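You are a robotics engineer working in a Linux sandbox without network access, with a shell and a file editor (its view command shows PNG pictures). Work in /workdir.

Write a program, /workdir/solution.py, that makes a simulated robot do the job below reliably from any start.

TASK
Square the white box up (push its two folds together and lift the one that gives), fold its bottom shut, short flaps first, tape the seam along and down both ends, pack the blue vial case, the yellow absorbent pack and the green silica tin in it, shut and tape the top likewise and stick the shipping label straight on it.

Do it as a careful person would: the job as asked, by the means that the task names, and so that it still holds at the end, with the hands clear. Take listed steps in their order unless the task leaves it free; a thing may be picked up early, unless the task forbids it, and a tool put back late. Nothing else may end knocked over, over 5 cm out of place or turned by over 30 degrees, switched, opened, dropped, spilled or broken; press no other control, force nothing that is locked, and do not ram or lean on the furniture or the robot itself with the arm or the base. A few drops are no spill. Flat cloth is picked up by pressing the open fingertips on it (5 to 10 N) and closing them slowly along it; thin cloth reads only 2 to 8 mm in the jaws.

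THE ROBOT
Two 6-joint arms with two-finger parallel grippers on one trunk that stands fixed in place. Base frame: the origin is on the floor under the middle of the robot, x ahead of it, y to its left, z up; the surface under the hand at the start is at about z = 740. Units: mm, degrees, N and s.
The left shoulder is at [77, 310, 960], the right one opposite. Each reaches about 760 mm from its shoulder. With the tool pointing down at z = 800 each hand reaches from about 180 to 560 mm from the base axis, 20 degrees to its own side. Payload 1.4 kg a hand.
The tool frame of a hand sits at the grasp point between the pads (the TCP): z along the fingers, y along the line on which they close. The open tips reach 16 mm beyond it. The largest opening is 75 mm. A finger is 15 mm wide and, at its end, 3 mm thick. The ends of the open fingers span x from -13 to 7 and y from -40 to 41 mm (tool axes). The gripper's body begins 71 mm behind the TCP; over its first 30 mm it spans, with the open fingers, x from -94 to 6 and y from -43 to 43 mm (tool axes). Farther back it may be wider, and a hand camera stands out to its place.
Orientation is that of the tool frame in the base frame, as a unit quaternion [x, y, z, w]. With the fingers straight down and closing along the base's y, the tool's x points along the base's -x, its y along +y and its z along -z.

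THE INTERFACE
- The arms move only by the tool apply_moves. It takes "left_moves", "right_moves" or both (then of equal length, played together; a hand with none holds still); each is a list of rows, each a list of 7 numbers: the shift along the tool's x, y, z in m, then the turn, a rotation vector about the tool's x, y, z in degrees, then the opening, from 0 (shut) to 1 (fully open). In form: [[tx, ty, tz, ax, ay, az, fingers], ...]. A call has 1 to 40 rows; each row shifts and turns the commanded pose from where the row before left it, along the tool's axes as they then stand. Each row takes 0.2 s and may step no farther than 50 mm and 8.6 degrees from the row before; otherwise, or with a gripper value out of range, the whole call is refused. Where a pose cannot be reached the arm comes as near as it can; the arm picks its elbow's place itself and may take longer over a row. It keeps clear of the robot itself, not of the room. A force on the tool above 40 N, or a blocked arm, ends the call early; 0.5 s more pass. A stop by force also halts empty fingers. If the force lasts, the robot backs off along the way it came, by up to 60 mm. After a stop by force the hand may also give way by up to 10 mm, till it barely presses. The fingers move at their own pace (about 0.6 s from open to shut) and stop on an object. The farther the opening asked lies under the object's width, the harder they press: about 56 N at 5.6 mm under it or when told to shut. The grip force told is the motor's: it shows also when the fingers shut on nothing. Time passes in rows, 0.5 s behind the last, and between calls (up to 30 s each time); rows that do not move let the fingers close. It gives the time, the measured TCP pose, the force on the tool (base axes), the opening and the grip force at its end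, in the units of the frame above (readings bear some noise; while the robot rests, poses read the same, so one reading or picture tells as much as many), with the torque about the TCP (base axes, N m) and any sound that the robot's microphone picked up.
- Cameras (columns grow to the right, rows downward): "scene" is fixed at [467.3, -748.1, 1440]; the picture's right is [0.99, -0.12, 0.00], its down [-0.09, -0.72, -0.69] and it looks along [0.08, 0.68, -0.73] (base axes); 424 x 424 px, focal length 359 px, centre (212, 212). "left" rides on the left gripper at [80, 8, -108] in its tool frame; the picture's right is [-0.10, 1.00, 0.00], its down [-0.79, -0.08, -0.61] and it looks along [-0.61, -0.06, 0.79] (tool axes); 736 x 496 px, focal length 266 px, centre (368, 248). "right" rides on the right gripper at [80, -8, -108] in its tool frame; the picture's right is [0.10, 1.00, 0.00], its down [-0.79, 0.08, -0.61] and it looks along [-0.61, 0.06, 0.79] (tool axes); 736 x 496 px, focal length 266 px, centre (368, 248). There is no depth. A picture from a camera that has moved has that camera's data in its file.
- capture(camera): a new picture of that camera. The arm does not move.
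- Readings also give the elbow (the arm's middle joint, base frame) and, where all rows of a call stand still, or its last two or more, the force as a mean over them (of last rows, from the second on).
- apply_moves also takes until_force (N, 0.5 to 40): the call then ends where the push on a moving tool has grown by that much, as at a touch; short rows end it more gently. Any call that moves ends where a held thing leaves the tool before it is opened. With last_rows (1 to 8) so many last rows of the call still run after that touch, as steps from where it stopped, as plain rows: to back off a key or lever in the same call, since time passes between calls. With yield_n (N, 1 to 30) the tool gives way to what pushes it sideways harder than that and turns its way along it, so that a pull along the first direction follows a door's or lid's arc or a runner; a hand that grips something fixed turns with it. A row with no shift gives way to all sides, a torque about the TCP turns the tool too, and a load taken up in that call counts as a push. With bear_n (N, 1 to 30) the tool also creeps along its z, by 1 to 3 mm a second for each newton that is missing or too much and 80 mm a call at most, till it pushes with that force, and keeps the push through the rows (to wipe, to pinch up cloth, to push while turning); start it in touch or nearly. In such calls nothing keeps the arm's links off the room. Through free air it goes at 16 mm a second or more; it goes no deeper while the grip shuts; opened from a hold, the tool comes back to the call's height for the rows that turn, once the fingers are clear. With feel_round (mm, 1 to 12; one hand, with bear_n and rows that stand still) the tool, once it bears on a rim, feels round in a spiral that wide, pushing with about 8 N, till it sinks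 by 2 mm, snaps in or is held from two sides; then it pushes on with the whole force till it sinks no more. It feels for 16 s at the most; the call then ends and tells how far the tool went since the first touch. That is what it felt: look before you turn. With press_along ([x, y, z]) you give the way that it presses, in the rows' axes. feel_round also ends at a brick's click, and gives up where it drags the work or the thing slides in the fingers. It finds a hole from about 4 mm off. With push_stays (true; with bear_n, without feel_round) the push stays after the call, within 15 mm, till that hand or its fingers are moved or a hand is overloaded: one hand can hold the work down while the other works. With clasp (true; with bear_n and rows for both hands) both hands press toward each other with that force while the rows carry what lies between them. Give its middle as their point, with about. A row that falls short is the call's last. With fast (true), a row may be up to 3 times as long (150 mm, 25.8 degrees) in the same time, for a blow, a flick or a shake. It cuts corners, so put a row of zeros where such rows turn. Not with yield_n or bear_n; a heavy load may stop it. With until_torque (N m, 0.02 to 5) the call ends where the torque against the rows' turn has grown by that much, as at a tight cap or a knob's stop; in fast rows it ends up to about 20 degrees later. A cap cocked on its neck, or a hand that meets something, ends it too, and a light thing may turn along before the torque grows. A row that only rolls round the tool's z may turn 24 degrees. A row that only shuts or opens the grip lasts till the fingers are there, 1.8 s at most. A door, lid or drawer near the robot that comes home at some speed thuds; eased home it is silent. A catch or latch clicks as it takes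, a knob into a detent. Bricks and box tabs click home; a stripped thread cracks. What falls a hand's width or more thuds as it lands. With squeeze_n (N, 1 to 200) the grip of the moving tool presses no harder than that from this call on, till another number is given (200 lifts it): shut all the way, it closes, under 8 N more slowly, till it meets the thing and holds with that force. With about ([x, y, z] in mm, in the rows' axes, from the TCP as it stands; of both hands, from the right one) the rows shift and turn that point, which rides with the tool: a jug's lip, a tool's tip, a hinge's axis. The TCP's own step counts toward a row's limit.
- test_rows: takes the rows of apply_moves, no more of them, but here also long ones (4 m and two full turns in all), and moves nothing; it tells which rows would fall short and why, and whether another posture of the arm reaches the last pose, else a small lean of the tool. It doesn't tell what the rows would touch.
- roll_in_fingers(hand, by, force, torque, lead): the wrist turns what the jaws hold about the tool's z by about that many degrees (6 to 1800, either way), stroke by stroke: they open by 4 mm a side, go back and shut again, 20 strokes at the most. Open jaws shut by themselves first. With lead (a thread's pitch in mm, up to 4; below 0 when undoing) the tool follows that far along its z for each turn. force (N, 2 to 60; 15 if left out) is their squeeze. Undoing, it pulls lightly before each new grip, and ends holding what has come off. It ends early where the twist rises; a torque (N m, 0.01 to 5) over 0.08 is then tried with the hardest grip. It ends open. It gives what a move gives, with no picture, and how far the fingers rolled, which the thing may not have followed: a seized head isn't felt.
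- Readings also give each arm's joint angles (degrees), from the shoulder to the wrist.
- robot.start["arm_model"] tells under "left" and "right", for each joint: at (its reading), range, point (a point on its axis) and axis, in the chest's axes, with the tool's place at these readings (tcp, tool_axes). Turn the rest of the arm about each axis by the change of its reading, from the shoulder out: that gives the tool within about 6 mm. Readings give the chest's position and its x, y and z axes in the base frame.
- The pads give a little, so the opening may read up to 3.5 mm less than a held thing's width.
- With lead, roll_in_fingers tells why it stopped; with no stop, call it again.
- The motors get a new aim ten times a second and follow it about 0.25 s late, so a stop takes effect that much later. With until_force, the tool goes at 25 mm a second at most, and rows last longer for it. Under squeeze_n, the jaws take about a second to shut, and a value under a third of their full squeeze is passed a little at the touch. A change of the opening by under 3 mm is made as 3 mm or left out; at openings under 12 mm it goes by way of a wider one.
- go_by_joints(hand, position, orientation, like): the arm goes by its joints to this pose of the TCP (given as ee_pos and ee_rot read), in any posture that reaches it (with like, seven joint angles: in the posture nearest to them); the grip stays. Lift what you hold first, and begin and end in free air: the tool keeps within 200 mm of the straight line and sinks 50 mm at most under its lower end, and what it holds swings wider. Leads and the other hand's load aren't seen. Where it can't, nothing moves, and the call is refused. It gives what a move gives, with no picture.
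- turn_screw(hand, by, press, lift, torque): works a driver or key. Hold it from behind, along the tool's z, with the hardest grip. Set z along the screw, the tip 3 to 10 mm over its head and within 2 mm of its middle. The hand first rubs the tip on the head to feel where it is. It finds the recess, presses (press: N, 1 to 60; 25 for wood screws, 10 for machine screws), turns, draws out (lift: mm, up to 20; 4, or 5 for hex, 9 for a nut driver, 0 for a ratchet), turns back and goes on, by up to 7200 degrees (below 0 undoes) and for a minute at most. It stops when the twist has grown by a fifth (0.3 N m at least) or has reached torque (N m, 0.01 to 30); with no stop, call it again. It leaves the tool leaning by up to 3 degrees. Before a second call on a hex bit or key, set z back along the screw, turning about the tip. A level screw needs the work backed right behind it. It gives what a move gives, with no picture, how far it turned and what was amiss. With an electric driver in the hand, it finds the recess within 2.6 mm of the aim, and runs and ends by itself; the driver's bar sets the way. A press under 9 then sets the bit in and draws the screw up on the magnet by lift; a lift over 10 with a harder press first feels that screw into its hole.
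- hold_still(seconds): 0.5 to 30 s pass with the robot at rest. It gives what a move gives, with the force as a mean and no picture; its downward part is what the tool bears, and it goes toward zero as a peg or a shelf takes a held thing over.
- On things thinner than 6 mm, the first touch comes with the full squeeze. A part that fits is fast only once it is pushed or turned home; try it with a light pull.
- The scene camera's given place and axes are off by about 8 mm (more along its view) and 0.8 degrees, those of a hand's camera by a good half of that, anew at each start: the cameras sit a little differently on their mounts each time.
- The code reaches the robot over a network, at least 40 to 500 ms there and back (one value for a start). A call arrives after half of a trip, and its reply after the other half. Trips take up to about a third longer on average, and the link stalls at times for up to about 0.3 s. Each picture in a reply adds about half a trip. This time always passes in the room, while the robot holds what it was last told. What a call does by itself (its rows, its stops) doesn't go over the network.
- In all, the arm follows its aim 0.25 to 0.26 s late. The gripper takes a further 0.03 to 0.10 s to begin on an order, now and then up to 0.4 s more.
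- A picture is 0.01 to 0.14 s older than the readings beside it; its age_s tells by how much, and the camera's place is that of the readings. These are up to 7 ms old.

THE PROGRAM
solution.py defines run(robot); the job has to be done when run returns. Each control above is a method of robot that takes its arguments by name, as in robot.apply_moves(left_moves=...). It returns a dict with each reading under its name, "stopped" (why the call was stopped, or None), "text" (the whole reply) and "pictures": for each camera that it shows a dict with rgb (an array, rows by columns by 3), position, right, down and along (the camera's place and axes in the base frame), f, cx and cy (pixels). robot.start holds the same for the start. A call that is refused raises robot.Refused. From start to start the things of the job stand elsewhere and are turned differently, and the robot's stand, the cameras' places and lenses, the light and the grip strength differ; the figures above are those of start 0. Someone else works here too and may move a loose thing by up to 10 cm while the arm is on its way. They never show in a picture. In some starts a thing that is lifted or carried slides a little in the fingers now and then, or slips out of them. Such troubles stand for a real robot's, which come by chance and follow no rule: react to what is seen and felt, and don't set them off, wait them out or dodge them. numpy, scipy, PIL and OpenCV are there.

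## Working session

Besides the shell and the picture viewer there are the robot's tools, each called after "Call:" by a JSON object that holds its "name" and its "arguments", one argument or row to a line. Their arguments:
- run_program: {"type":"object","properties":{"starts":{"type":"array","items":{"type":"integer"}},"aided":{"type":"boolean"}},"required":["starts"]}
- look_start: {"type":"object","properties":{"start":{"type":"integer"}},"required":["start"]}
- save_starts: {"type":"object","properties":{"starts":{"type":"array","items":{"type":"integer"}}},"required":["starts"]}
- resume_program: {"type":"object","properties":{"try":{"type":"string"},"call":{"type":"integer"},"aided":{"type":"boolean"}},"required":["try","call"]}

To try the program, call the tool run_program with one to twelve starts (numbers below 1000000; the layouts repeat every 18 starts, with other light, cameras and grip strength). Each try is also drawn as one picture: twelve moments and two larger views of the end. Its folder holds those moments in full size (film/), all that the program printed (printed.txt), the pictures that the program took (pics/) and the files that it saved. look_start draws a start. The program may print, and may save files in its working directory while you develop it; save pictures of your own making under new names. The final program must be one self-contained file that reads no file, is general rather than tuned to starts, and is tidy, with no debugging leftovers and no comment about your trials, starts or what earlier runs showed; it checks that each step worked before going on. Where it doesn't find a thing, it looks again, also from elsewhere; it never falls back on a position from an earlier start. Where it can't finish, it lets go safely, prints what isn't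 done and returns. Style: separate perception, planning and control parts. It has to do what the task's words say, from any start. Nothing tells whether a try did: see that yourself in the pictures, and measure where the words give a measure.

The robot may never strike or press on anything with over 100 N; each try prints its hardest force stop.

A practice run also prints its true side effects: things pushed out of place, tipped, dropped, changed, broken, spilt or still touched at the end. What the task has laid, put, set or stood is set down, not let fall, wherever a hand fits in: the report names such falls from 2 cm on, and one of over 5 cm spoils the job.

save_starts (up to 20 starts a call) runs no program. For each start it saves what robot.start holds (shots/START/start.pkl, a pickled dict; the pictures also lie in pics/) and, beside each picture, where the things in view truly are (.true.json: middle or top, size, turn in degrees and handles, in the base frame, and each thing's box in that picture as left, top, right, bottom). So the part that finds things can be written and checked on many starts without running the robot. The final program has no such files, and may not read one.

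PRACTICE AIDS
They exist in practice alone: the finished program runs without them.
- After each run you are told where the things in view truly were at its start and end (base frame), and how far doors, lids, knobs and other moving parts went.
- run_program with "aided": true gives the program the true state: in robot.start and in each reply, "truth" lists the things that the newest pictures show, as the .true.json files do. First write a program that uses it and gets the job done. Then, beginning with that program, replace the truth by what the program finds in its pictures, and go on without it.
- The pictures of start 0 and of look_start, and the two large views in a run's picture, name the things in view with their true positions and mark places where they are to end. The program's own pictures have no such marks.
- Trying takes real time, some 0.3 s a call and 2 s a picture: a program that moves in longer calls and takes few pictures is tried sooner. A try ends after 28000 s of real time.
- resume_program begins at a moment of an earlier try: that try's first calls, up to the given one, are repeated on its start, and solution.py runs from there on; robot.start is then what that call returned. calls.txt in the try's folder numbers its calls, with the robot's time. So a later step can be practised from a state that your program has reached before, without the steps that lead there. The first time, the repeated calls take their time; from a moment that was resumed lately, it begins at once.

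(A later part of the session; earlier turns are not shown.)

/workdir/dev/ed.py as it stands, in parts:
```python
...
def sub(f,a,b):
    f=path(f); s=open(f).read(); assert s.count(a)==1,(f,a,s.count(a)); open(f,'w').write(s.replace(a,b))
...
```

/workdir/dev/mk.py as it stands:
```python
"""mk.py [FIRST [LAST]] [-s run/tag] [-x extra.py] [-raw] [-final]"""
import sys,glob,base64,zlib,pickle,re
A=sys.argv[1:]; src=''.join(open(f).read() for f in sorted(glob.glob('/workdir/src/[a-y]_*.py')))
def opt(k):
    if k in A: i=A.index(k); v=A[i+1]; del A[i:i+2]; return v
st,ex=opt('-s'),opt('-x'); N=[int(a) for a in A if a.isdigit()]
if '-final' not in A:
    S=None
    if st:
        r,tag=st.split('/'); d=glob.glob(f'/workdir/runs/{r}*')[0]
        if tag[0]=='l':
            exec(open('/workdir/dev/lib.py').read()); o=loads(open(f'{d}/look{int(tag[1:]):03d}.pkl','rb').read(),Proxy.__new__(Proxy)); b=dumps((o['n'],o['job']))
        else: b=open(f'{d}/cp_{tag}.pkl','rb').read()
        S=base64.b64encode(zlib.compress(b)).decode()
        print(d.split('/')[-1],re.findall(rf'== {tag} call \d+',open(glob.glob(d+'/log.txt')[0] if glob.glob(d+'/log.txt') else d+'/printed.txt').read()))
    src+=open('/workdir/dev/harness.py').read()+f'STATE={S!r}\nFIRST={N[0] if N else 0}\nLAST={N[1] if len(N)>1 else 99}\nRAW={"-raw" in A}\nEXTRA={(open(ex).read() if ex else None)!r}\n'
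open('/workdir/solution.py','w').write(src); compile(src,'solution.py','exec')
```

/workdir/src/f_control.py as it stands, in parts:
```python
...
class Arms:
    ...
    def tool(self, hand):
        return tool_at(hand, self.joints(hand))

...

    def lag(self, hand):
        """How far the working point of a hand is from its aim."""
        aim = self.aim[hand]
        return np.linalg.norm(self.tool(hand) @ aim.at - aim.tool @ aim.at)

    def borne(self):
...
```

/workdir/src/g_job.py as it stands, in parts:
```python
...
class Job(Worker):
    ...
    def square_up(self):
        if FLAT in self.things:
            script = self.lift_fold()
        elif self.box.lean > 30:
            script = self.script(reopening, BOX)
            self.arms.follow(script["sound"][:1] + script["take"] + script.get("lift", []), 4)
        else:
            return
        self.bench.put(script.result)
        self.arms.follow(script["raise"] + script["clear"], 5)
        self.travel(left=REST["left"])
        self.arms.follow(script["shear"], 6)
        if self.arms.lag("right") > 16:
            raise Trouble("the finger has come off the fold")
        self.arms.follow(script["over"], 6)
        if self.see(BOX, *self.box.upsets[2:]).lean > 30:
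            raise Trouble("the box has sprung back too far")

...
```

Call:
{"name": "resume_program", "arguments": {
  "try": "127_start57",
  "call": 86,
  "aided": true
}}

```text
start 57: the program ran to its end; ended at 438 s after 96 calls; force stops 0; side effects: none; picture: runs/129_start57/film.png
truly, at the start (base frame, mm): white box middle [479.0, 126.0, 742.0], turned -80.0 degrees; blue vial case middle [466.0, 339.0, 759.0], turned 81.0 degrees; white box inside top [435.0, 118.0, 818.0], turned -80.0 degrees; yellow absorbent pack middle [543.0, 507.0, 755.0], turned -157.0 degrees; green silica tin middle [482.0, -202.0, 758.0], turned -80.0 degrees; shipping label middle [663.0, 347.0, 815.0], turned -121.0 degrees; white box back bottom flap middle [418.0, -37.0, 751.0], turned to 0.0 degrees (shut 90.0, open 0.0); white box front bottom flap middle [391.0, 111.0, 742.0], turned to 0.0 degrees (shut 90.0, open 0.0); white box left bottom flap middle [389.0, 146.0, 748.0], turned to 0.0 degrees (shut 90.0, open 0.0); white box right bottom flap middle [428.0, -71.0, 744.0], turned to -0.0 degrees (shut 90.0, open 0.0); white box left wall middle [473.0, 161.0, 748.0], turned to 2.0 degrees (shut 90.0, open 0.0); white box back wall middle [505.0, -21.0, 751.0], turned to 178.0 degrees (shut 90.0, open 0.0); white box left top flap middle [556.0, 176.0, 748.0], turned to 0.0 degrees (shut 90.0, open 0.0); white box right wall middle [512.0, -56.0, 744.0], turned to 2.0 degrees (shut 90.0, open 0.0); white box front top flap middle [566.0, 142.0, 742.0], turned to 0.0 degrees (shut 90.0, open 0.0); label feeder middle [685.0, 333.0, 777.0], turned -121.0 degrees
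truly, at the end (base frame, mm): white box middle [357.0, 6.0, 862.0], turned -87.0 degrees; white box inside top [432.0, 10.0, 909.0], turned -87.0 degrees; yellow absorbent pack middle [543.0, 507.0, 755.0], turned -157.0 degrees; shipping label middle [663.0, 347.0, 815.0], turned -121.0 degrees; white box right bottom flap middle [436.0, -108.0, 949.0], turned to 0.8 degrees (shut 90.0, open 0.0); white box left bottom flap middle [426.0, 115.0, 949.0], turned to 0.3 degrees (shut 90.0, open 0.0); white box back bottom flap middle [508.0, 1.0, 955.0], turned to 0.1 degrees (shut 90.0, open 0.0); white box front bottom flap middle [355.0, 6.0, 951.0], turned to 0.8 degrees (shut 90.0, open 0.0); white box right wall middle [439.0, -108.0, 865.0], turned to 85.3 degrees (shut 90.0, open 0.0); white box left wall middle [428.0, 115.0, 864.0], turned to 85.3 degrees (shut 90.0, open 0.0); white box back wall middle [510.0, 1.0, 867.0], turned to 94.7 degrees (shut 90.0, open 0.0); white box right top flap middle [441.0, -108.0, 780.0], turned to -0.2 degrees (shut 90.0, open 0.0); white box left top flap middle [431.0, 115.0, 779.0], turned to 1.3 degrees (shut 90.0, open 0.0); white box back top flap middle [512.0, 1.0, 778.0], turned to 0.6 degrees (shut 90.0, open 0.0); white box front top flap middle [359.0, 6.0, 773.0], turned to 0.4 degrees (shut 90.0, open 0.0); label feeder middle [685.0, 333.0, 777.0], turned -121.0 degrees
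truly, parts that move: white box back bottom flap turns from 90 (shut) to 0 (open) degrees: 0 at the start, 0 to 0.1 on the way, 0.1 at the end; white box front bottom flap turns from 90 (shut) to 0 (open) degrees: 0 at the start, 0 to 0.8 on the way, 0.8 at the end; white box left bottom flap turns from 90 (shut) to 0 (open) degrees: 0 at the start, 0 to 1.8 on the way, 0.3 at the end; white box right bottom flap turns from 90 (shut) to 0 (open) degrees: -0 at the start, -0.8 to 1 on the way, 0.8 at the end; white box left wall turns from 90 (shut) to 0 (open) degrees: 2 at the start, 2 to 104.7 on the way, 85.3 at the end; white box back wall turns from 90 (shut) to 0 (open) degrees: 178 at the start, 75.3 to 178 on the way, 94.7 at the end; white box left top flap turns from 90 (shut) to 0 (open) degrees: 0 at the start, 0 to 1.3 on the way, 1.3 at the end; white box right wall turns from 90 (shut) to 0 (open) degrees: 2 at the start, 2 to 104.7 on the way, 85.3 at the end
[109] A try failed, as the finger has come off the fold.
[182] END cpu 58
```

```bash
cd /workdir && cat runs/129_start57/log.txt | cut -c1-200; cat runs/129_start57/moves.txt | cut -c1-250 | head -70
```

```text
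== 1 call 86 t=0
   square the box up
 opening ->(502,-77,90) w2.9 1s  
 dragging  w0.2 1s  
  [91] box (471,194,98) tip90 lean58 [0,0,0,0] T (459,196,100) z783 tip90 wall31  4s
  [99] box (507,-74,85) tip90 lean81 [0,0,0,0] T  4s
 opening  w2.8 1s  
  [103] box (508,-72,86) tip90 lean81 [0,0,0,0] T (503,-68,87) z752 tip90 wall6  4s
A try failed, as the finger has come off the fold.
== r109 call 109 t=256
  [119] box (525,46,81) tip90 lean66 [0,0,0,0] T (522,52,83) z771 tip90 wall21  4s
 opening ->(502,-78,90) w2.9 2s  
 dragging  w0.0 0s  
  [123] box (525,47,81) tip90 lean66 [0,0,0,0] T (522,52,83) z771 tip90 wall21  4s
  [130] box (505,-79,91) tip90 lean80 [0,0,0,0] T (504,-74,93) z752 tip90 wall6  4s
 opening  w2.9 1s  
  [134] box (507,-77,92) tip90 lean81 [0,0,0,0] T (504,-74,93) z752 tip90 wall6  4s
  [145] box (503,22,92) tip90 lean18 [0,0,0,0] T (500,26,94) z814 tip90 wall71  3s
== 2 call 145 t=354
   stand the box on end
 standing_up ->(565,24,99) w1.2 7s  
 shifting  w0.0 0s  
  [149] box (503,19,91) tip90 lean18 [0,0,0,0] T (500,26,94) z814 tip90 wall71  1s
  [156] box (575,16,102) tip90 lean8 [0,0,0,0] T (571,23,103) z817 tip90 wall78  4s
 standing_up  w1.1 0s  
  [160] box (566,11,99) tip90 lean19 [0,0,0,0] T (564,18,100) z814 tip90 wall71  1s
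  [182] box (438,-1,91) tip0 lean2 [0,0,0,0] T (434,4,92) z864 tip178 wall85  1s
== 3 call 182 t=436
END cpu 58
87 prepare 8r | l at [508 262 862] off [-3.8 -2.2 -3. ] 1d ask [0 0 0] push [-2 1 3] F [-2 -1 1] w 0.0
88 prepare 10r | r at [532 119 862] off [-3.1 -0.2 1.4] 1d ask [0 0 0] push [2 0 -2] F [-6 -7 -2] w 0.0
92 prepare 1r | l at [505 262 866] off [-1.1 -0.9 -3.6] 0d ask [0 0 0] push [-4 1 6] F [2 1 0] w 0.0 | r at [526 118 866] off [-3. -0.5 -4.2] 1d ask [0 0 0] push [-1 -1 2] F [0 1 0] w 0.0
93 shift 25r | l at [501 264 751] off [-3.1 -1.5 -0. ] 0d ask [0 0 -5] push [2 -1 -9] F [-3 1 10] w 0.0 | r at [522 116 751] off [-0.6 -1. 2. ] 0d ask [0 0 -5] push [2 1 -8] F [-5 -5 9] w 0.0
95 shift 45r | l at [546 -22 751] off [3.6 6.9 0.7] 2d ask [0 0 -5] push [-2 -2 -6] F [-4 6 10] w 0.0 | r at [539 -171 751] off [4.3 11.3 2.9] 3d ask [0 0 -5] push [-5 -5 1] F [3 3 5] w 0.0
96 shift 21r | l at [546 -22 862] off [-2.8 0.1 -4.3] 0d ask [0 0 0] push [-3 1 3] F [-1 0 -2] w 0.0 | r at [539 -171 862] off [-1.3 3.2 -4.9] 1d ask [0 0 0] push [-4 -3 8] F [0 0 -1] w 0.0
100 prepare 13r | l at [520 123 777] off [-2.9 0.5 -0.3] 0d ask [0 0 0] push [-2 1 2] F [-3 0 1] w 0.0 | r at [505 -237 820] off [0.3 1. -0.7] 1d ask [0 0 0] push [-2 -1 2] F [-2 -1 0] w 74.9
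104 prepare 1r | l at [519 125 777] off [-2.4 -0.5 -1.1] 0d ask [0 0 0] push [-1 2 2] F [-4 1 0] w 0.0 | r at [506 -236 819] off [-0.7 -0.2 -1.6] 1d ask [0 0 0] push [-2 -1 3] F [-4 0 0] w 74.9
106 square_up 51r | l at [522 121 743] off [-4.2 -7.6 1.8] 2d ask [0 -6 -6] push [-1 -2 -3] F [2 3 6] w 0.0 | r at [498 -204 850] off [-4.4 16.2 -4.7] 4d ask [0 6 -6] push [-1 -1 5] F [6 0 0] w 74.9
107 square_up 35r | l at [524 141 783] off [-7.3 17.1 -16.2] 5d ask [0 0 0] push [1 -2 11] F [-1 5 -8] w 0.0 | r at [506 -98 894] off [2.4 -4.2 -4.1] 1d ask [0 0 -8] push [-2 -1 -3] F [0 -6 6] w 75.2
108 square_up 23r | l at [319 222 984] off [-4.3 -0.9 -0.7] 0d ask [0 0 0] push [1 0 -2] F [1 0 3] w 74.9
109 square_up 7r | r at [508 -59 888] off [-9.5 -11.2 -10.8] 4d ask [0 -2 -8] push [0 -1 1] F [-5 -3 -1] w 74.9
112 withdraw 2r | l at [315 221 982] off [0. 0. 0.] 0d ask [0 0 0] push [0 0 0] F [-1 0 -1] w 74.9
113 withdraw 10r | l at [273 243 1047] off [1. 1.3 -0.8] 0d ask [0 0 0] push [-1 0 2] F [0 -1 -1] w 74.9
114 withdraw 2r | r at [512 -38 891] off [0.1 0. 0.4] 0d ask [0 0 0] push [0 0 0] F [-1 -1 -1] w 74.9
115 withdraw 11r | r at [491 -57 966] off [0.6 -0.3 -2.1] 0d ask [0 0 0] push [-1 -1 2] F [-3 0 -2] w 74.9
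116 let_go 13r | l at [319 222 984] off [-2.4 2.2 -1.2] 1d ask [0 0 0] push [1 0 -1] F [0 1 1] w 74.9 | r at [319 -222 984] off [0.2 -0.7 1.3] 0d ask [0 0 0] push [2 1 -3] F [1 0 2] w 74.9
120 prepare 13r | l at [534 150 844] off [-0.3 -1.5 3.6] 0d ask [0 0 0] push [1 0 -4] F [-6 2 -1] w 0.0 | r at [500 -65 844] off [0.3 -0.3 0.6] 1d ask [0 0 0] push [0 -1 0] F [-1 0 0] w 0.0
124 prepare 1r | l at [534 151 843] off [-1.2 -1.7 2. ] 0d ask [0 0 0] push [1 0 -2] F [1 0 1] w 0.0 | r at [501 -63 843] off [0.3 -0.1 0.3] 1d ask [0 0 0] push [0 -1 0] F [-6 -4 0] w 0.0
125 shift 21r | l at [531 153 751] off [-0.8 -0.7 1.4] 0d ask [0 0 -5] push [0 0 -7] F [-3 0 6] w 0.0 | r at [498 -65 751] off [-0.2 -0.7 3. ] 0d ask [0 0 -5] push [0 0 -9] F [3 1 11] w 0.0
126 shift 23r | l at [487 20 751] off [-1. 8.6 0.9] 2d ask [0 0 -5] push [0 -2 -7] F [-5 6 5] w 0.0 | r at [494 -200 751] off [6.8 8.4 3.1] 3d ask [0 0 -5] push [0 -2 -8] F [3 3 8] w 0.0
127 shift 18r | l at [487 20 841] off [0.5 0. -1.4] 0d ask [0 0 0] push [0 0 2] F [3 -2 -1] w 0.0 | r at [494 -200 841] off [0.9 -0. -1.2] 0d ask [0 0 0] push [0 0 2] F [1 0 -2] w 0.0
131 prepare 10r | l at [498 118 777] off [-1.7 0.8 1.8] 0d ask [0 0 0] push [0 -1 -2] F [6 -1 -1] w 0.0 | r at [518 -241 821] off [0.1 -2.4 2. ] 1d ask [0 0 0] push [1 2 -4] F [-3 1 0] w 74.9
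135 prepare 1r | l at [498 120 777] off [0.1 0.1 3. ] 0d ask [0 0 0] push [0 -2 -3] F [-1 0 1] w 0.0 | r at [522 -240 819] off [2.1 -1.8 2.2] 0d ask [0 0 0] push [1 2 -3] F [-5 0 0] w 74.9
137 square_up 51r | l at [502 117 743] off [-1.6 -3. 1.2] 1d ask [0 -6 -6] push [1 -6 -6] F [1 5 4] w 0.0 | r at [511 -209 850] off [0.4 0.4 -1.9] 0d ask [0 6 -6] push [0 6 -4] F [-5 -4 1] w 74.9
138 square_up 35r | l at [501 137 783] off [-0.4 -0.6 -1. ] 1d ask [0 0 0] push [0 1 1] F [-1 0 -1] w 0.0 | r at [508 -103 894] off [-1.4 -9.2 -0.4] 2d ask [0 0 -8] push [0 3 -10] F [-4 -3 7] w 74.9
139 square_up 18r | l at [319 222 984] off [-1.2 -1.7 1.6] 0d ask [0 0 0] push [2 -1 -4] F [2 1 1] w 74.9
140 square_up 7r | r at [507 -65 888] off [-0.5 -5.9 1.1] 1d ask [0 -2 -8] push [1 0 -10] F [-4 -1 9] w 74.5
142 square_up 48r | r at [508 -119 933] off [1.4 -0.3 0.4] 0d ask [0 0 0] push [0 1 -1] F [-4 -1 -2] w 74.9
146 prepare 15r | l at [495 168 832] off [-0.9 0.8 0.2] 1d ask [0 0 0] push [2 -2 -2] F [0 1 1] w 0.0 | r at [505 -135 833] off [-0. -0.9 2.4] 0d ask [0 0 0] push [2 2 -4] F [-1 0 1] w 0.0
150 prepare 1r | l at [496 166 831] off [-0.4 0.1 1.1] 0d ask [0 0 0] push [1 -2 -3] F [-2 0 1] w 0.0 | r at [504 -137 833] off [-1.5 -0.7 -0.1] 1d ask [0 0 0] push [1 1 -1] F [4 1 -1] w 0.0
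151 shift 6r | l at [501 129 829] off [2.3 9.3 0.1] 2d ask [0 0 0] push [4 -7 -7] F [-4 5 3] w 0.0 | r at [506 -99 829] off [2.1 -6. 4.4] 1d ask [0 0 0] push [4 5 -10] F [-2 -7 4] w 0.0
152 shift 19r | l at [552 132 829] off [-0.5 -3.3 3.6] 1d ask [1 -8 0] push [5 -9 -4] F [-9 11 1] w 0.0 | r at [590 -92 829] off [7.1 2.9 10.7] 2d ask [-1 8 0] push [0 10 -7] F [-5 -11 4] w 0.0
153 shift 9r | l at [543 160 839] off [2.3 -0.6 1.9] 0d ask [0 0 0] push [1 -1 -1] F [2 -1 0] w 0.0 | r at [589 -120 839] off [1.9 -0.7 -0. ] 0d ask [0 0 0] push [0 0 0] F [7 1 -2] w 0.0
157 prepare 23r | l at [398 93 840] off [0.2 -0. 1.2] 1d ask [0 0 0] push [3 0 1] F [-1 2 2] w 45.5 | r at [443 -127 840] off [-0.4 0.1 1.7] 1d ask [0 0 0] push [6 1 -2] F [-1 0 3] w 45.1
161 prepare 2r | l at [393 94 836] off [0.4 0.5 1.8] 0d ask [0 0 0] push [2 -1 0] F [0 0 0] w 45.5 | r at [427 -128 836] off [1.2 -0.4 1.8] 1d ask [0 0 0] push [-1 -1 1] F [1 0 2] w 45.1
162 stand_up 10r | l at [460 104 821] off [0.1 -0. 1.3] 0d ask [0 0 0] push [2 0 -1] F [-1 0 0] w 45.5 | r at [494 -117 821] off [2.1 0.3 3.8] 0d ask [0 0 0] push [-2 0 1] F [-2 -1 2] w 45.1
163 stand_up 2r | l at [460 104 821] off [-0.1 0.2 1.3] 0d ask [0 0 0] push [3 0 -2] F [-1 1 3] w 2.8 | r at [494 -117 821] off [2.8 1.9 4.1] 1d ask [0 0 0] push [-7 -2 3] F [1 0 0] w 2.8
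164 stand_up 40r | l at [338 116 990] off [0.1 0.9 2.8] 1d ask [0 0 0] push [1 -1 -6] F [0 0 0] w 2.8 | r at [336 -108 990] off [0.4 -1.9 1.1] 1d ask [0 0 0] push [0 1 -2] F [-2 -2 -3] w 2.8
165 stand_up 2r | l at [338 116 984] off [-0.7 0.6 2.4] 1d ask [0 0 0] push [1 -1 -5] F [2 -2 2] w 2.8 | r at [336 -108 984] off [0.2 -2. 1.8] 0d ask [0 0 0] push [0 1 -4] F [1 0 1] w 2.8
166 stand_up 2r | l at [338 116 980] off [-0.6 0.6 1.5] 1d ask [0 0 0] push [1 -1 -3] F [2 -2 1] w 2.8 | r at [336 -108 980] off [-0.2 -1.6 1.8] 1d ask [0 0 0] push [0 1 -4] F [2 1 1] w 2.8
167 stand_up 1r | l at [338 116 978] off [-0.9 0.1 2.2] 1d ask [0 0 0] push [1 -1 -4] F [1 -1 1] w 2.8 | r at [336 -108 978] off [-0.4 -1.7 1.6] 1d ask [0 0 0] push [0 1 -3] F [2 1 1] w 2.8
168 stand_up 1r | l at [338 116 977] off [-1.1 0.2 1.6] 1d ask [0 0 0] push [1 -1 -3] F [1 -2 1] w 2.8 | r at [336 -108 977] off [0.1 -1.4 0.9] 1d ask [0 0 0] push [0 1 -2] F [2 0 0] w 2.8
169 stand_up 1r | l at [338 116 975] off [-1.1 0.2 2.5] 1d ask [0 0 0] push [1 -1 -5] F [1 0 1] w 2.8 | r at [336 -108 975] off [0.2 -1.3 1.1] 1d ask [0 0 0] push [0 1 -2] F [1 1 0] w 2.8
170 stand_up 1r | l at [338 116 974] off [-1.3 -0.4 1.9] 1d ask [0 0 0] push [1 -1 -4] F [2 -2 1] w 2.8 | r at [336 -108 974] off [-0.1 -1.5 1.3] 1d ask [0 0 0] push [0 1 -3] F [1 2 1] w 2.8
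171 stand_up 1r | l at [338 116 972] off [-1.1 -0.4 1.2] 1d ask [0 0 0] push [1 -1 -3] F [3 -2 1] w 2.8 | r at [336 -108 972] off [0. -1.4 0.6] 1d ask [0 0 0] push [0 1 -1] F [1 0 0] w 2.8
172 stand_up 1r | l at [338 116 971] off [-0.8 0. 1.9] 1d ask [0 0 0] push [1 -1 -4] F [2 -1 0] w 2.8 | r at [336 -108 971] off [0.1 -1.4 0.7] 1d ask [0 0 0] push [0 1 -2] F [2 2 1] w 2.8
173 stand_up 1r | l at [338 116 969] off [-1.6 -0.5 2.5] 1d ask [0 0 0] push [1 -1 -5] F [2 -2 3] w 2.8 | r at [336 -108 969] off [-0.9 -1.4 0.6] 1d ask [0 0 0] push [0 1 -1] F [4 1 1] w 2.8
174 stand_up 1r | l at [338 116 968] off [-2.2 0.2 3.2] 1d ask [0 0 0] push [1 -1 -7] F [2 -2 5] w 2.8 | r at [336 -108 968] off [-1.2 -1.6 -0.1] 1d ask [0 0 0] push [0 1 0] F [3 1 1] w 2.8
175 stand_up 1r | l at [338 116 966] off [-2.4 0.6 4.5] 1d ask [0 0 0] push [1 -1 -9] F [1 -2 6] w 2.8 | r at [336 -108 966] off [-1.5 -1.8 0.7] 1d ask [0 0 0] push [0 1 -2] F [3 2 4] w 2.8
176 stand_up 2r | l at [338 116 966] off [-2.3 -0.1 4.4] 1d ask [0 0 0] push [1 -1 -9] F [1 -2 7] w 3.1 | r at [336 -108 966] off [-1.5 -1.1 1. ] 1d ask [0 0 0] push [0 1 -2] F [1 0 0] w 3.1
177 stand_up 40r | l at [452 115 949] off [-3.4 -0.1 7.4] 1d ask [0 0 0] push [2 -1 -11] F [-5 1 6] w 3.5 | r at [451 -109 949] off [-4.3 -2.4 6.6] 1d ask [0 0 0] push [1 1 -9] F [-5 -2 4] w 3.5
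178 stand_up 2r | l at [452 115 949] off [-1.4 -1. 4.8] 0d ask [0 0 0] push [1 -1 -7] F [-2 0 1] w 37.4 | r at [451 -109 949] off [-2.9 -1. 1.9] 1d ask [0 0 0] push [0 0 -3] F [0 0 0] w 37.4
179 stand_up 8r | l at [456 115 1025] off [0.6 -1.3 0.9] 1d ask [0 0 0] push [1 0 -1] F [4 -2 3] w 37.4 | r at [454 -109 1025] off [-3.7 0.1 -0.6] 0d ask [0 0 0] push [0 0 -1] F [3 2 2] w 37.4
```

```bash
cd /workdir && for d in runs/12[267]_start*; do echo -n "$d "; grep -B1 "== 2 call" $d/log.txt | head -1 | cut -c1-140; done; ls runs/127_start60; cat runs/127_start60/printed.txt | head
```

```text
runs/122_start44   [55] box (511,-41,86) tip90 lean7 [0,0,0,0] T (512,-53,85) z818 tip90 wall82  3s
runs/122_start45   [86] box (481,-60,78) tip90 lean6 [0,0,0,0] T (469,-52,79) z818 tip90 wall82  3s
runs/122_start46   [66] box (533,52,71) tip90 lean6 [0,0,0,0] T (537,32,69) z818 tip90 wall83  3s
runs/122_start47   [77] box (473,43,91) tip90 lean6 [0,0,0,0] T (473,30,89) z818 tip90 wall83  3s
runs/122_start48   [70] box (523,-114,78) tip90 lean8 [0,0,0,0] T (532,-120,77) z818 tip90 wall80  3s
runs/122_start49   [99] box (462,57,91) tip90 lean7 [0,0,0,0] T (468,49,91) z818 tip90 wall82  3s
runs/122_start50   [57] box (474,-123,99) tip90 lean8 [0,0,0,0] T (468,-130,98) z818 tip90 wall80  3s
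runs/122_start51   [99] box (480,65,70) tip90 lean6 [0,0,0,0] T (478,76,71) z818 tip90 wall82  2s
runs/126_start50   [57] box (479,-130,98) tip90 lean8 [0,0,0,0] T (474,-134,97) z818 tip90 wall80  3s
runs/126_start52   [84] box (492,-88,74) tip90 lean7 [0,0,0,0] T (486,-95,72) z818 tip90 wall82  3s
runs/126_start53   [55] box (446,-48,113) tip90 lean8 [0,0,0,0] T (454,-45,113) z818 tip90 wall81  3s
runs/126_start54   [58] box (496,-121,117) tip90 lean9 [0,0,0,0] T (499,-105,118) z818 tip90 wall80  3s
runs/126_start55   [64] box (527,-15,80) tip90 lean6 [0,0,0,0] T (520,-16,80) z818 tip90 wall83  2s
runs/126_start56   [68] box (486,-49,111) tip90 lean7 [0,0,0,0] T (487,-36,112) z818 tip90 wall81  3s
runs/126_start57   [88] box (490,105,100) tip90 lean7 [0,0,0,0] T (484,107,101) z818 tip90 wall82  3s
runs/126_start58   [77] box (499,-18,94) tip90 lean15 [0,0,0,0] T (498,-22,93) z816 tip90 wall76  3s
runs/127_start57 runs/127_start59   [55] box (447,52,107) tip90 lean6 [0,0,0,0] T (454,42,106) z818 tip90 wall82  3s
runs/127_start60   [81] box (453,-16,99) tip90 lean7 [0,0,0,0] T (453,-16,100) z818 tip90 wall81  3s
runs/127_start61   [77] box (478,-16,84) tip90 lean7 [0,0,0,0] T (477,-26,82) z818 tip90 wall82  3s
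runs/127_start62   [57] box (509,-40,86) tip90 lean7 [0,0,0,0] T (510,-52,86) z818 tip90 wall82  3s
runs/127_start63   [86] box (478,-61,79) tip90 lean5 [0,0,0,0] T (468,-53,80) z818 tip90 wall82  3s
runs/127_start64   [68] box (536,48,71) tip90 lean6 [0,0,0,0] T (541,30,69) z818 tip90 wall83  3s
runs/127_start65   [57] box (475,132,119) tip90 lean5 [0,0,0,0] T (480,121,117) z818 tip90 wall84  3s
runs/127_start66   [59] box (503,-122,74) tip90 lean7 [0,0,0,0] T (512,-126,73) z818 tip90 wall81  3s
runs/127_start67   [59] box (463,96,102) tip90 lean7 [0,0,0,0] T (470,88,101) z818 tip90 wall82  3s
calls.txt
cp_0.pkl
cp_1.pkl
cp_10.pkl
cp_11.pkl
cp_12.pkl
cp_2.pkl
cp_3.pkl
cp_4.pkl
cp_5.pkl
cp_6.pkl
cp_7.pkl
cp_8.pkl
cp_9.pkl
cp_99.pkl
film
film.png
log.txt
look033.pkl
look040.pkl
look044.pkl
look048.pkl
look054.pkl
look060.pkl
look064.pkl
look068.pkl
look081.pkl
look085.pkl
look092.pkl
look096.pkl
look113.pkl
look117.pkl
look125.pkl
look133.pkl
look137.pkl
look145.pkl
look149.pkl
look153.pkl
look159.pkl
look165.pkl
look169.pkl
look176.pkl
look180.pkl
look188.pkl
look196.pkl
look203.pkl
look207.pkl
look211.pkl
look215.pkl
look217.pkl
look218.pkl
look219.pkl
look228.pkl
look242.pkl
look245.pkl
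look248.pkl
look251.pkl
look255.pkl
look262.pkl
look266.pkl
look273.pkl
look277.pkl
look284.pkl
look288.pkl
look303.pkl
look307.pkl
look311.pkl
look318.pkl
look326.pkl
look328.pkl
look332.pkl
look339.pkl
look343.pkl
look347.pkl
look354.pkl
look362.pkl
look364.pkl
look368.pkl
look372.pkl
look379.pkl
look387.pkl
look389.pkl
look393.pkl
look400.pkl
look404.pkl
look412.pkl
look420.pkl
look424.pkl
look432.pkl
look436.pkl
look443.pkl
look447.pkl
look455.pkl
look463.pkl
look470.pkl
look474.pkl
look478.pkl
look482.pkl
look485.pkl
look486.pkl
look487.pkl
look496.pkl
look508.pkl
look511.pkl
look514.pkl
look517.pkl
look521.pkl
look525.pkl
look531.pkl
look537.pkl
look541.pkl
look546.pkl
look551.pkl
look566.pkl
look569.pkl
look572.pkl
moves.txt
pics
printed.txt
solution.py
[572] END cpu 169
```

```bash
cd /workdir && cat > dev/t.py <<'EOF'
from ed import *
sub('f_control.py','''    def lag(self, hand):
        """How far the working point of a hand is from its aim."""
        aim = self.aim[hand]
        return np.linalg.norm(self.tool(hand) @ aim.at - aim.tool @ aim.at)
''','''    def miss(self, hand):
        """Where the working point of a hand is, seen from its aim."""
        aim = self.aim[hand]
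        return self.tool(hand) @ aim.at - aim.tool @ aim.at

    def lag(self, hand):
        return np.linalg.norm(self.miss(hand))
''')
sub('g_job.py','''        if self.arms.lag("right") > 16:
''','''        if self.arms.miss("right")[2] < -7:
''')
EOF
cat dev/ed.py; PYTHONPATH=dev python dev/t.py && export OMP_NUM_THREADS=1 && python dev/mk.py && timeout 500 python dev/dry.py 4 2>&1 | tail -5
```

```text
def path(f): return '/workdir/src/'+f.replace('src/','').replace('.py','')+'.py'
def sub(f,a,b):
    f=path(f); s=open(f).read(); assert s.count(a)==1,(f,a,s.count(a)); open(f,'w').write(s.replace(a,b))
def cut(f,a,b,new):
    f=path(f); s=open(f).read(); assert s.count(a)==1,(f,a,s.count(a)); i=s.index(a); j=s.index(b,i) if b else len(s); open(f,'w').write(s[:i]+new+s[j:])
                                                                                  ~~~~^^
  File "/workdir/src/g_job.py", line 313, in square_up
    raise Trouble("the finger has come off the fold")
Trouble: the finger has come off the fold
```

```bash
cd /workdir && cat dev/dry.py dev/fake.py dev/drystubs.py | cut -c1-260
```

```text
"""whole job on a perfect follower, from the true layouts: dry.py N... [-f FIRST]"""
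exec(open('/workdir/dev/lib.py').read())
sys.path.insert(0,'/workdir/dev'); import fake,os
os.chdir('/tmp')
def load_bench(b,n):
    if n[0]=='r':
        o=loads(open(glob.glob(f'/workdir/runs/{n[1:]}*/cp_1.pkl')[0],'rb').read())[1].bench; b.near,b.right,b.left=o.near,o.right,o.left; b.things.update(o.things); print(b.near,b.right,b.left,[show(t) for t in b.things.values()]); return
    b.near,b.right,b.left,T=pickle.load(open(f'/workdir/dev/bench{n}.pkl','rb'))
    for k,v in T.items(): b.put(thing_at(k,level(*v)))
WHY_SHIFT=True; instrument(); start=pickle.load(open('/workdir/shots/4/start.pkl','rb'))
Worker.glance=lambda s,name,*a,**k: name in s.things
Eyes.look=lambda s,*a,**k: []
snap=lambda *a:0
pick=Worker.pick_up
def pick2(s,name,hand,*a,**k):
    R_.robot.floor[hand]=HOLDING[name].width; pick(s,name,hand,*a,**k)
Worker.pick_up=pick2
grip=Arms.grip
def grip2(s,squeeze=None,**g):
    for h,v in g.items():
        if v>0.05: R_.robot.floor[h]=0
    grip(s,squeeze,**g)
Arms.grip=grip2
if os.path.exists('/workdir/dev/drystubs.py'): exec(open('/workdir/dev/drystubs.py').read())
for n in sys.argv[1:]:
    R_=Proxy(fake.make(globals(),start)); JOB=job=Job(R_); load_bench(job.bench,n); print('START',n,flush=True); t0=time.time()
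    job.arms.travel(TRUNK,**postured(SURVEY[-1],HANDS))
    try:
        for k,(what,step) in list(enumerate(job.steps()))[1:]:
            print('==',k,what,R_.n,round(R_.clock),flush=True); loads(dumps((R_.n,JOB))); step()
        print('DONE',n,R_.n,round(R_.clock),round(time.time()-t0))
    except Exception: print('BROKE',n,traceback.format_exc()[-300:])
# a perfect follower, to catch unreachable poses and code errors
import pickle,numpy as np
def make(G,start):
    Frame,tool_at,joints_at,HANDS,SIDE,rot=(G[k] for k in 'Frame tool_at joints_at HANDS SIDE rot'.split())
    class Fake:
        class Refused(Exception): pass
        def __init__(s):
            s.floor={h:0 for h in HANDS}; s.t=0; s.calls=0; s.P={}; s.w={h:75 for h in HANDS}
            for h in HANDS:
                j=start[h+'_joint angles']; k=-SIDE[h]; s.P[h]=tool_at(h,np.array([k*j[0],j[1],j[3],j[4],k*(j[5]-90),k*j[6]]))
            s.start=s.rd()
        def rd(s):
            o={'text':'','clock':round(s.t,1),'stopped':None,'pictures':start.get('pictures')}; s.calls+=1
            for h,t in s.P.items():
                q=joints_at(h,t); k=-SIDE[h]
                o.update({h+'_grip_width':s.w[h],h+'_gripper_force':0,h+'_force':[0,0,0],h+'_joint angles':[k*q[0],q[1],0,q[2],q[3],k*q[4]+90,k*q[5]]})
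            return o
        def apply_moves(s,**k):
            for h in HANDS:
                for r in k.get(h+'_moves',[]):
                    if np.linalg.norm(r[:3])>0.05 or np.linalg.norm(r[3:6])>8.6: print('ROW TOO LONG',h,np.round(r,3))
                    s.P[h]=s.P[h]@Frame(np.array(r[:3])*1000,rot(np.array(r[3:6]))); s.w[h]=max(r[6]*75,s.floor[h])
            s.t+=0.5+0.2*max(len(k.get(h+'_moves',[])) for h in HANDS); return s.rd()
        def go_by_joints(s,**k): return s.rd()
        def hold_still(s,seconds): return s.rd()
        def capture(s,camera): return {'pictures':{camera:start['pictures'][camera]}}
    return Fake()
rf=Route.find
def rf2(s,*a,**k):
    t=time.process_time()
    try: w=rf(s,*a,**k)
    except Trouble: print('   ROUTE FAIL',s.hand,s.ends,s.margin); raise
    if time.process_time()-t>3: print(f'   route {s.hand} {time.process_time()-t:.0f}s',len(w),s.ends)
    return w
Route.find=rf2
Bench.find=lambda s,name,*a: name in s.things
fit_across=lambda *a:3
share_coloured=lambda p,c,*a:0 if c=='pale' or len(p)==len(UNDER_LABEL) else 1
def lf(s):
    recipe=s.prepare(opening.given(height=UPPER_LAYER),FLAT); sc=recipe(s.things[FLAT]); s.arms.follow(sc['sound']+sc['take']+sc['lift'],4); s.things.pop(FLAT); return sc
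Job.lift_fold=lf
slide_in_jaws=lambda *a:0
_pl=Arms._play
def _pl2(s,*a): _pl(s,*a); s.heard='rip'
Arms._play=_pl2
crept=lambda c,*a:c
```

```bash
cd /workdir && echo "Arms.miss=lambda s,h: np.zeros(3)" >> dev/drystubs.py && export OMP_NUM_THREADS=1 && timeout 560 python dev/dry.py 4 2>&1 | tail -3; python dev/mk.py
```

```text
 peeling  w0.0 0s  
 labelling  w0.0 0s  
DONE 4 306 918 116
```

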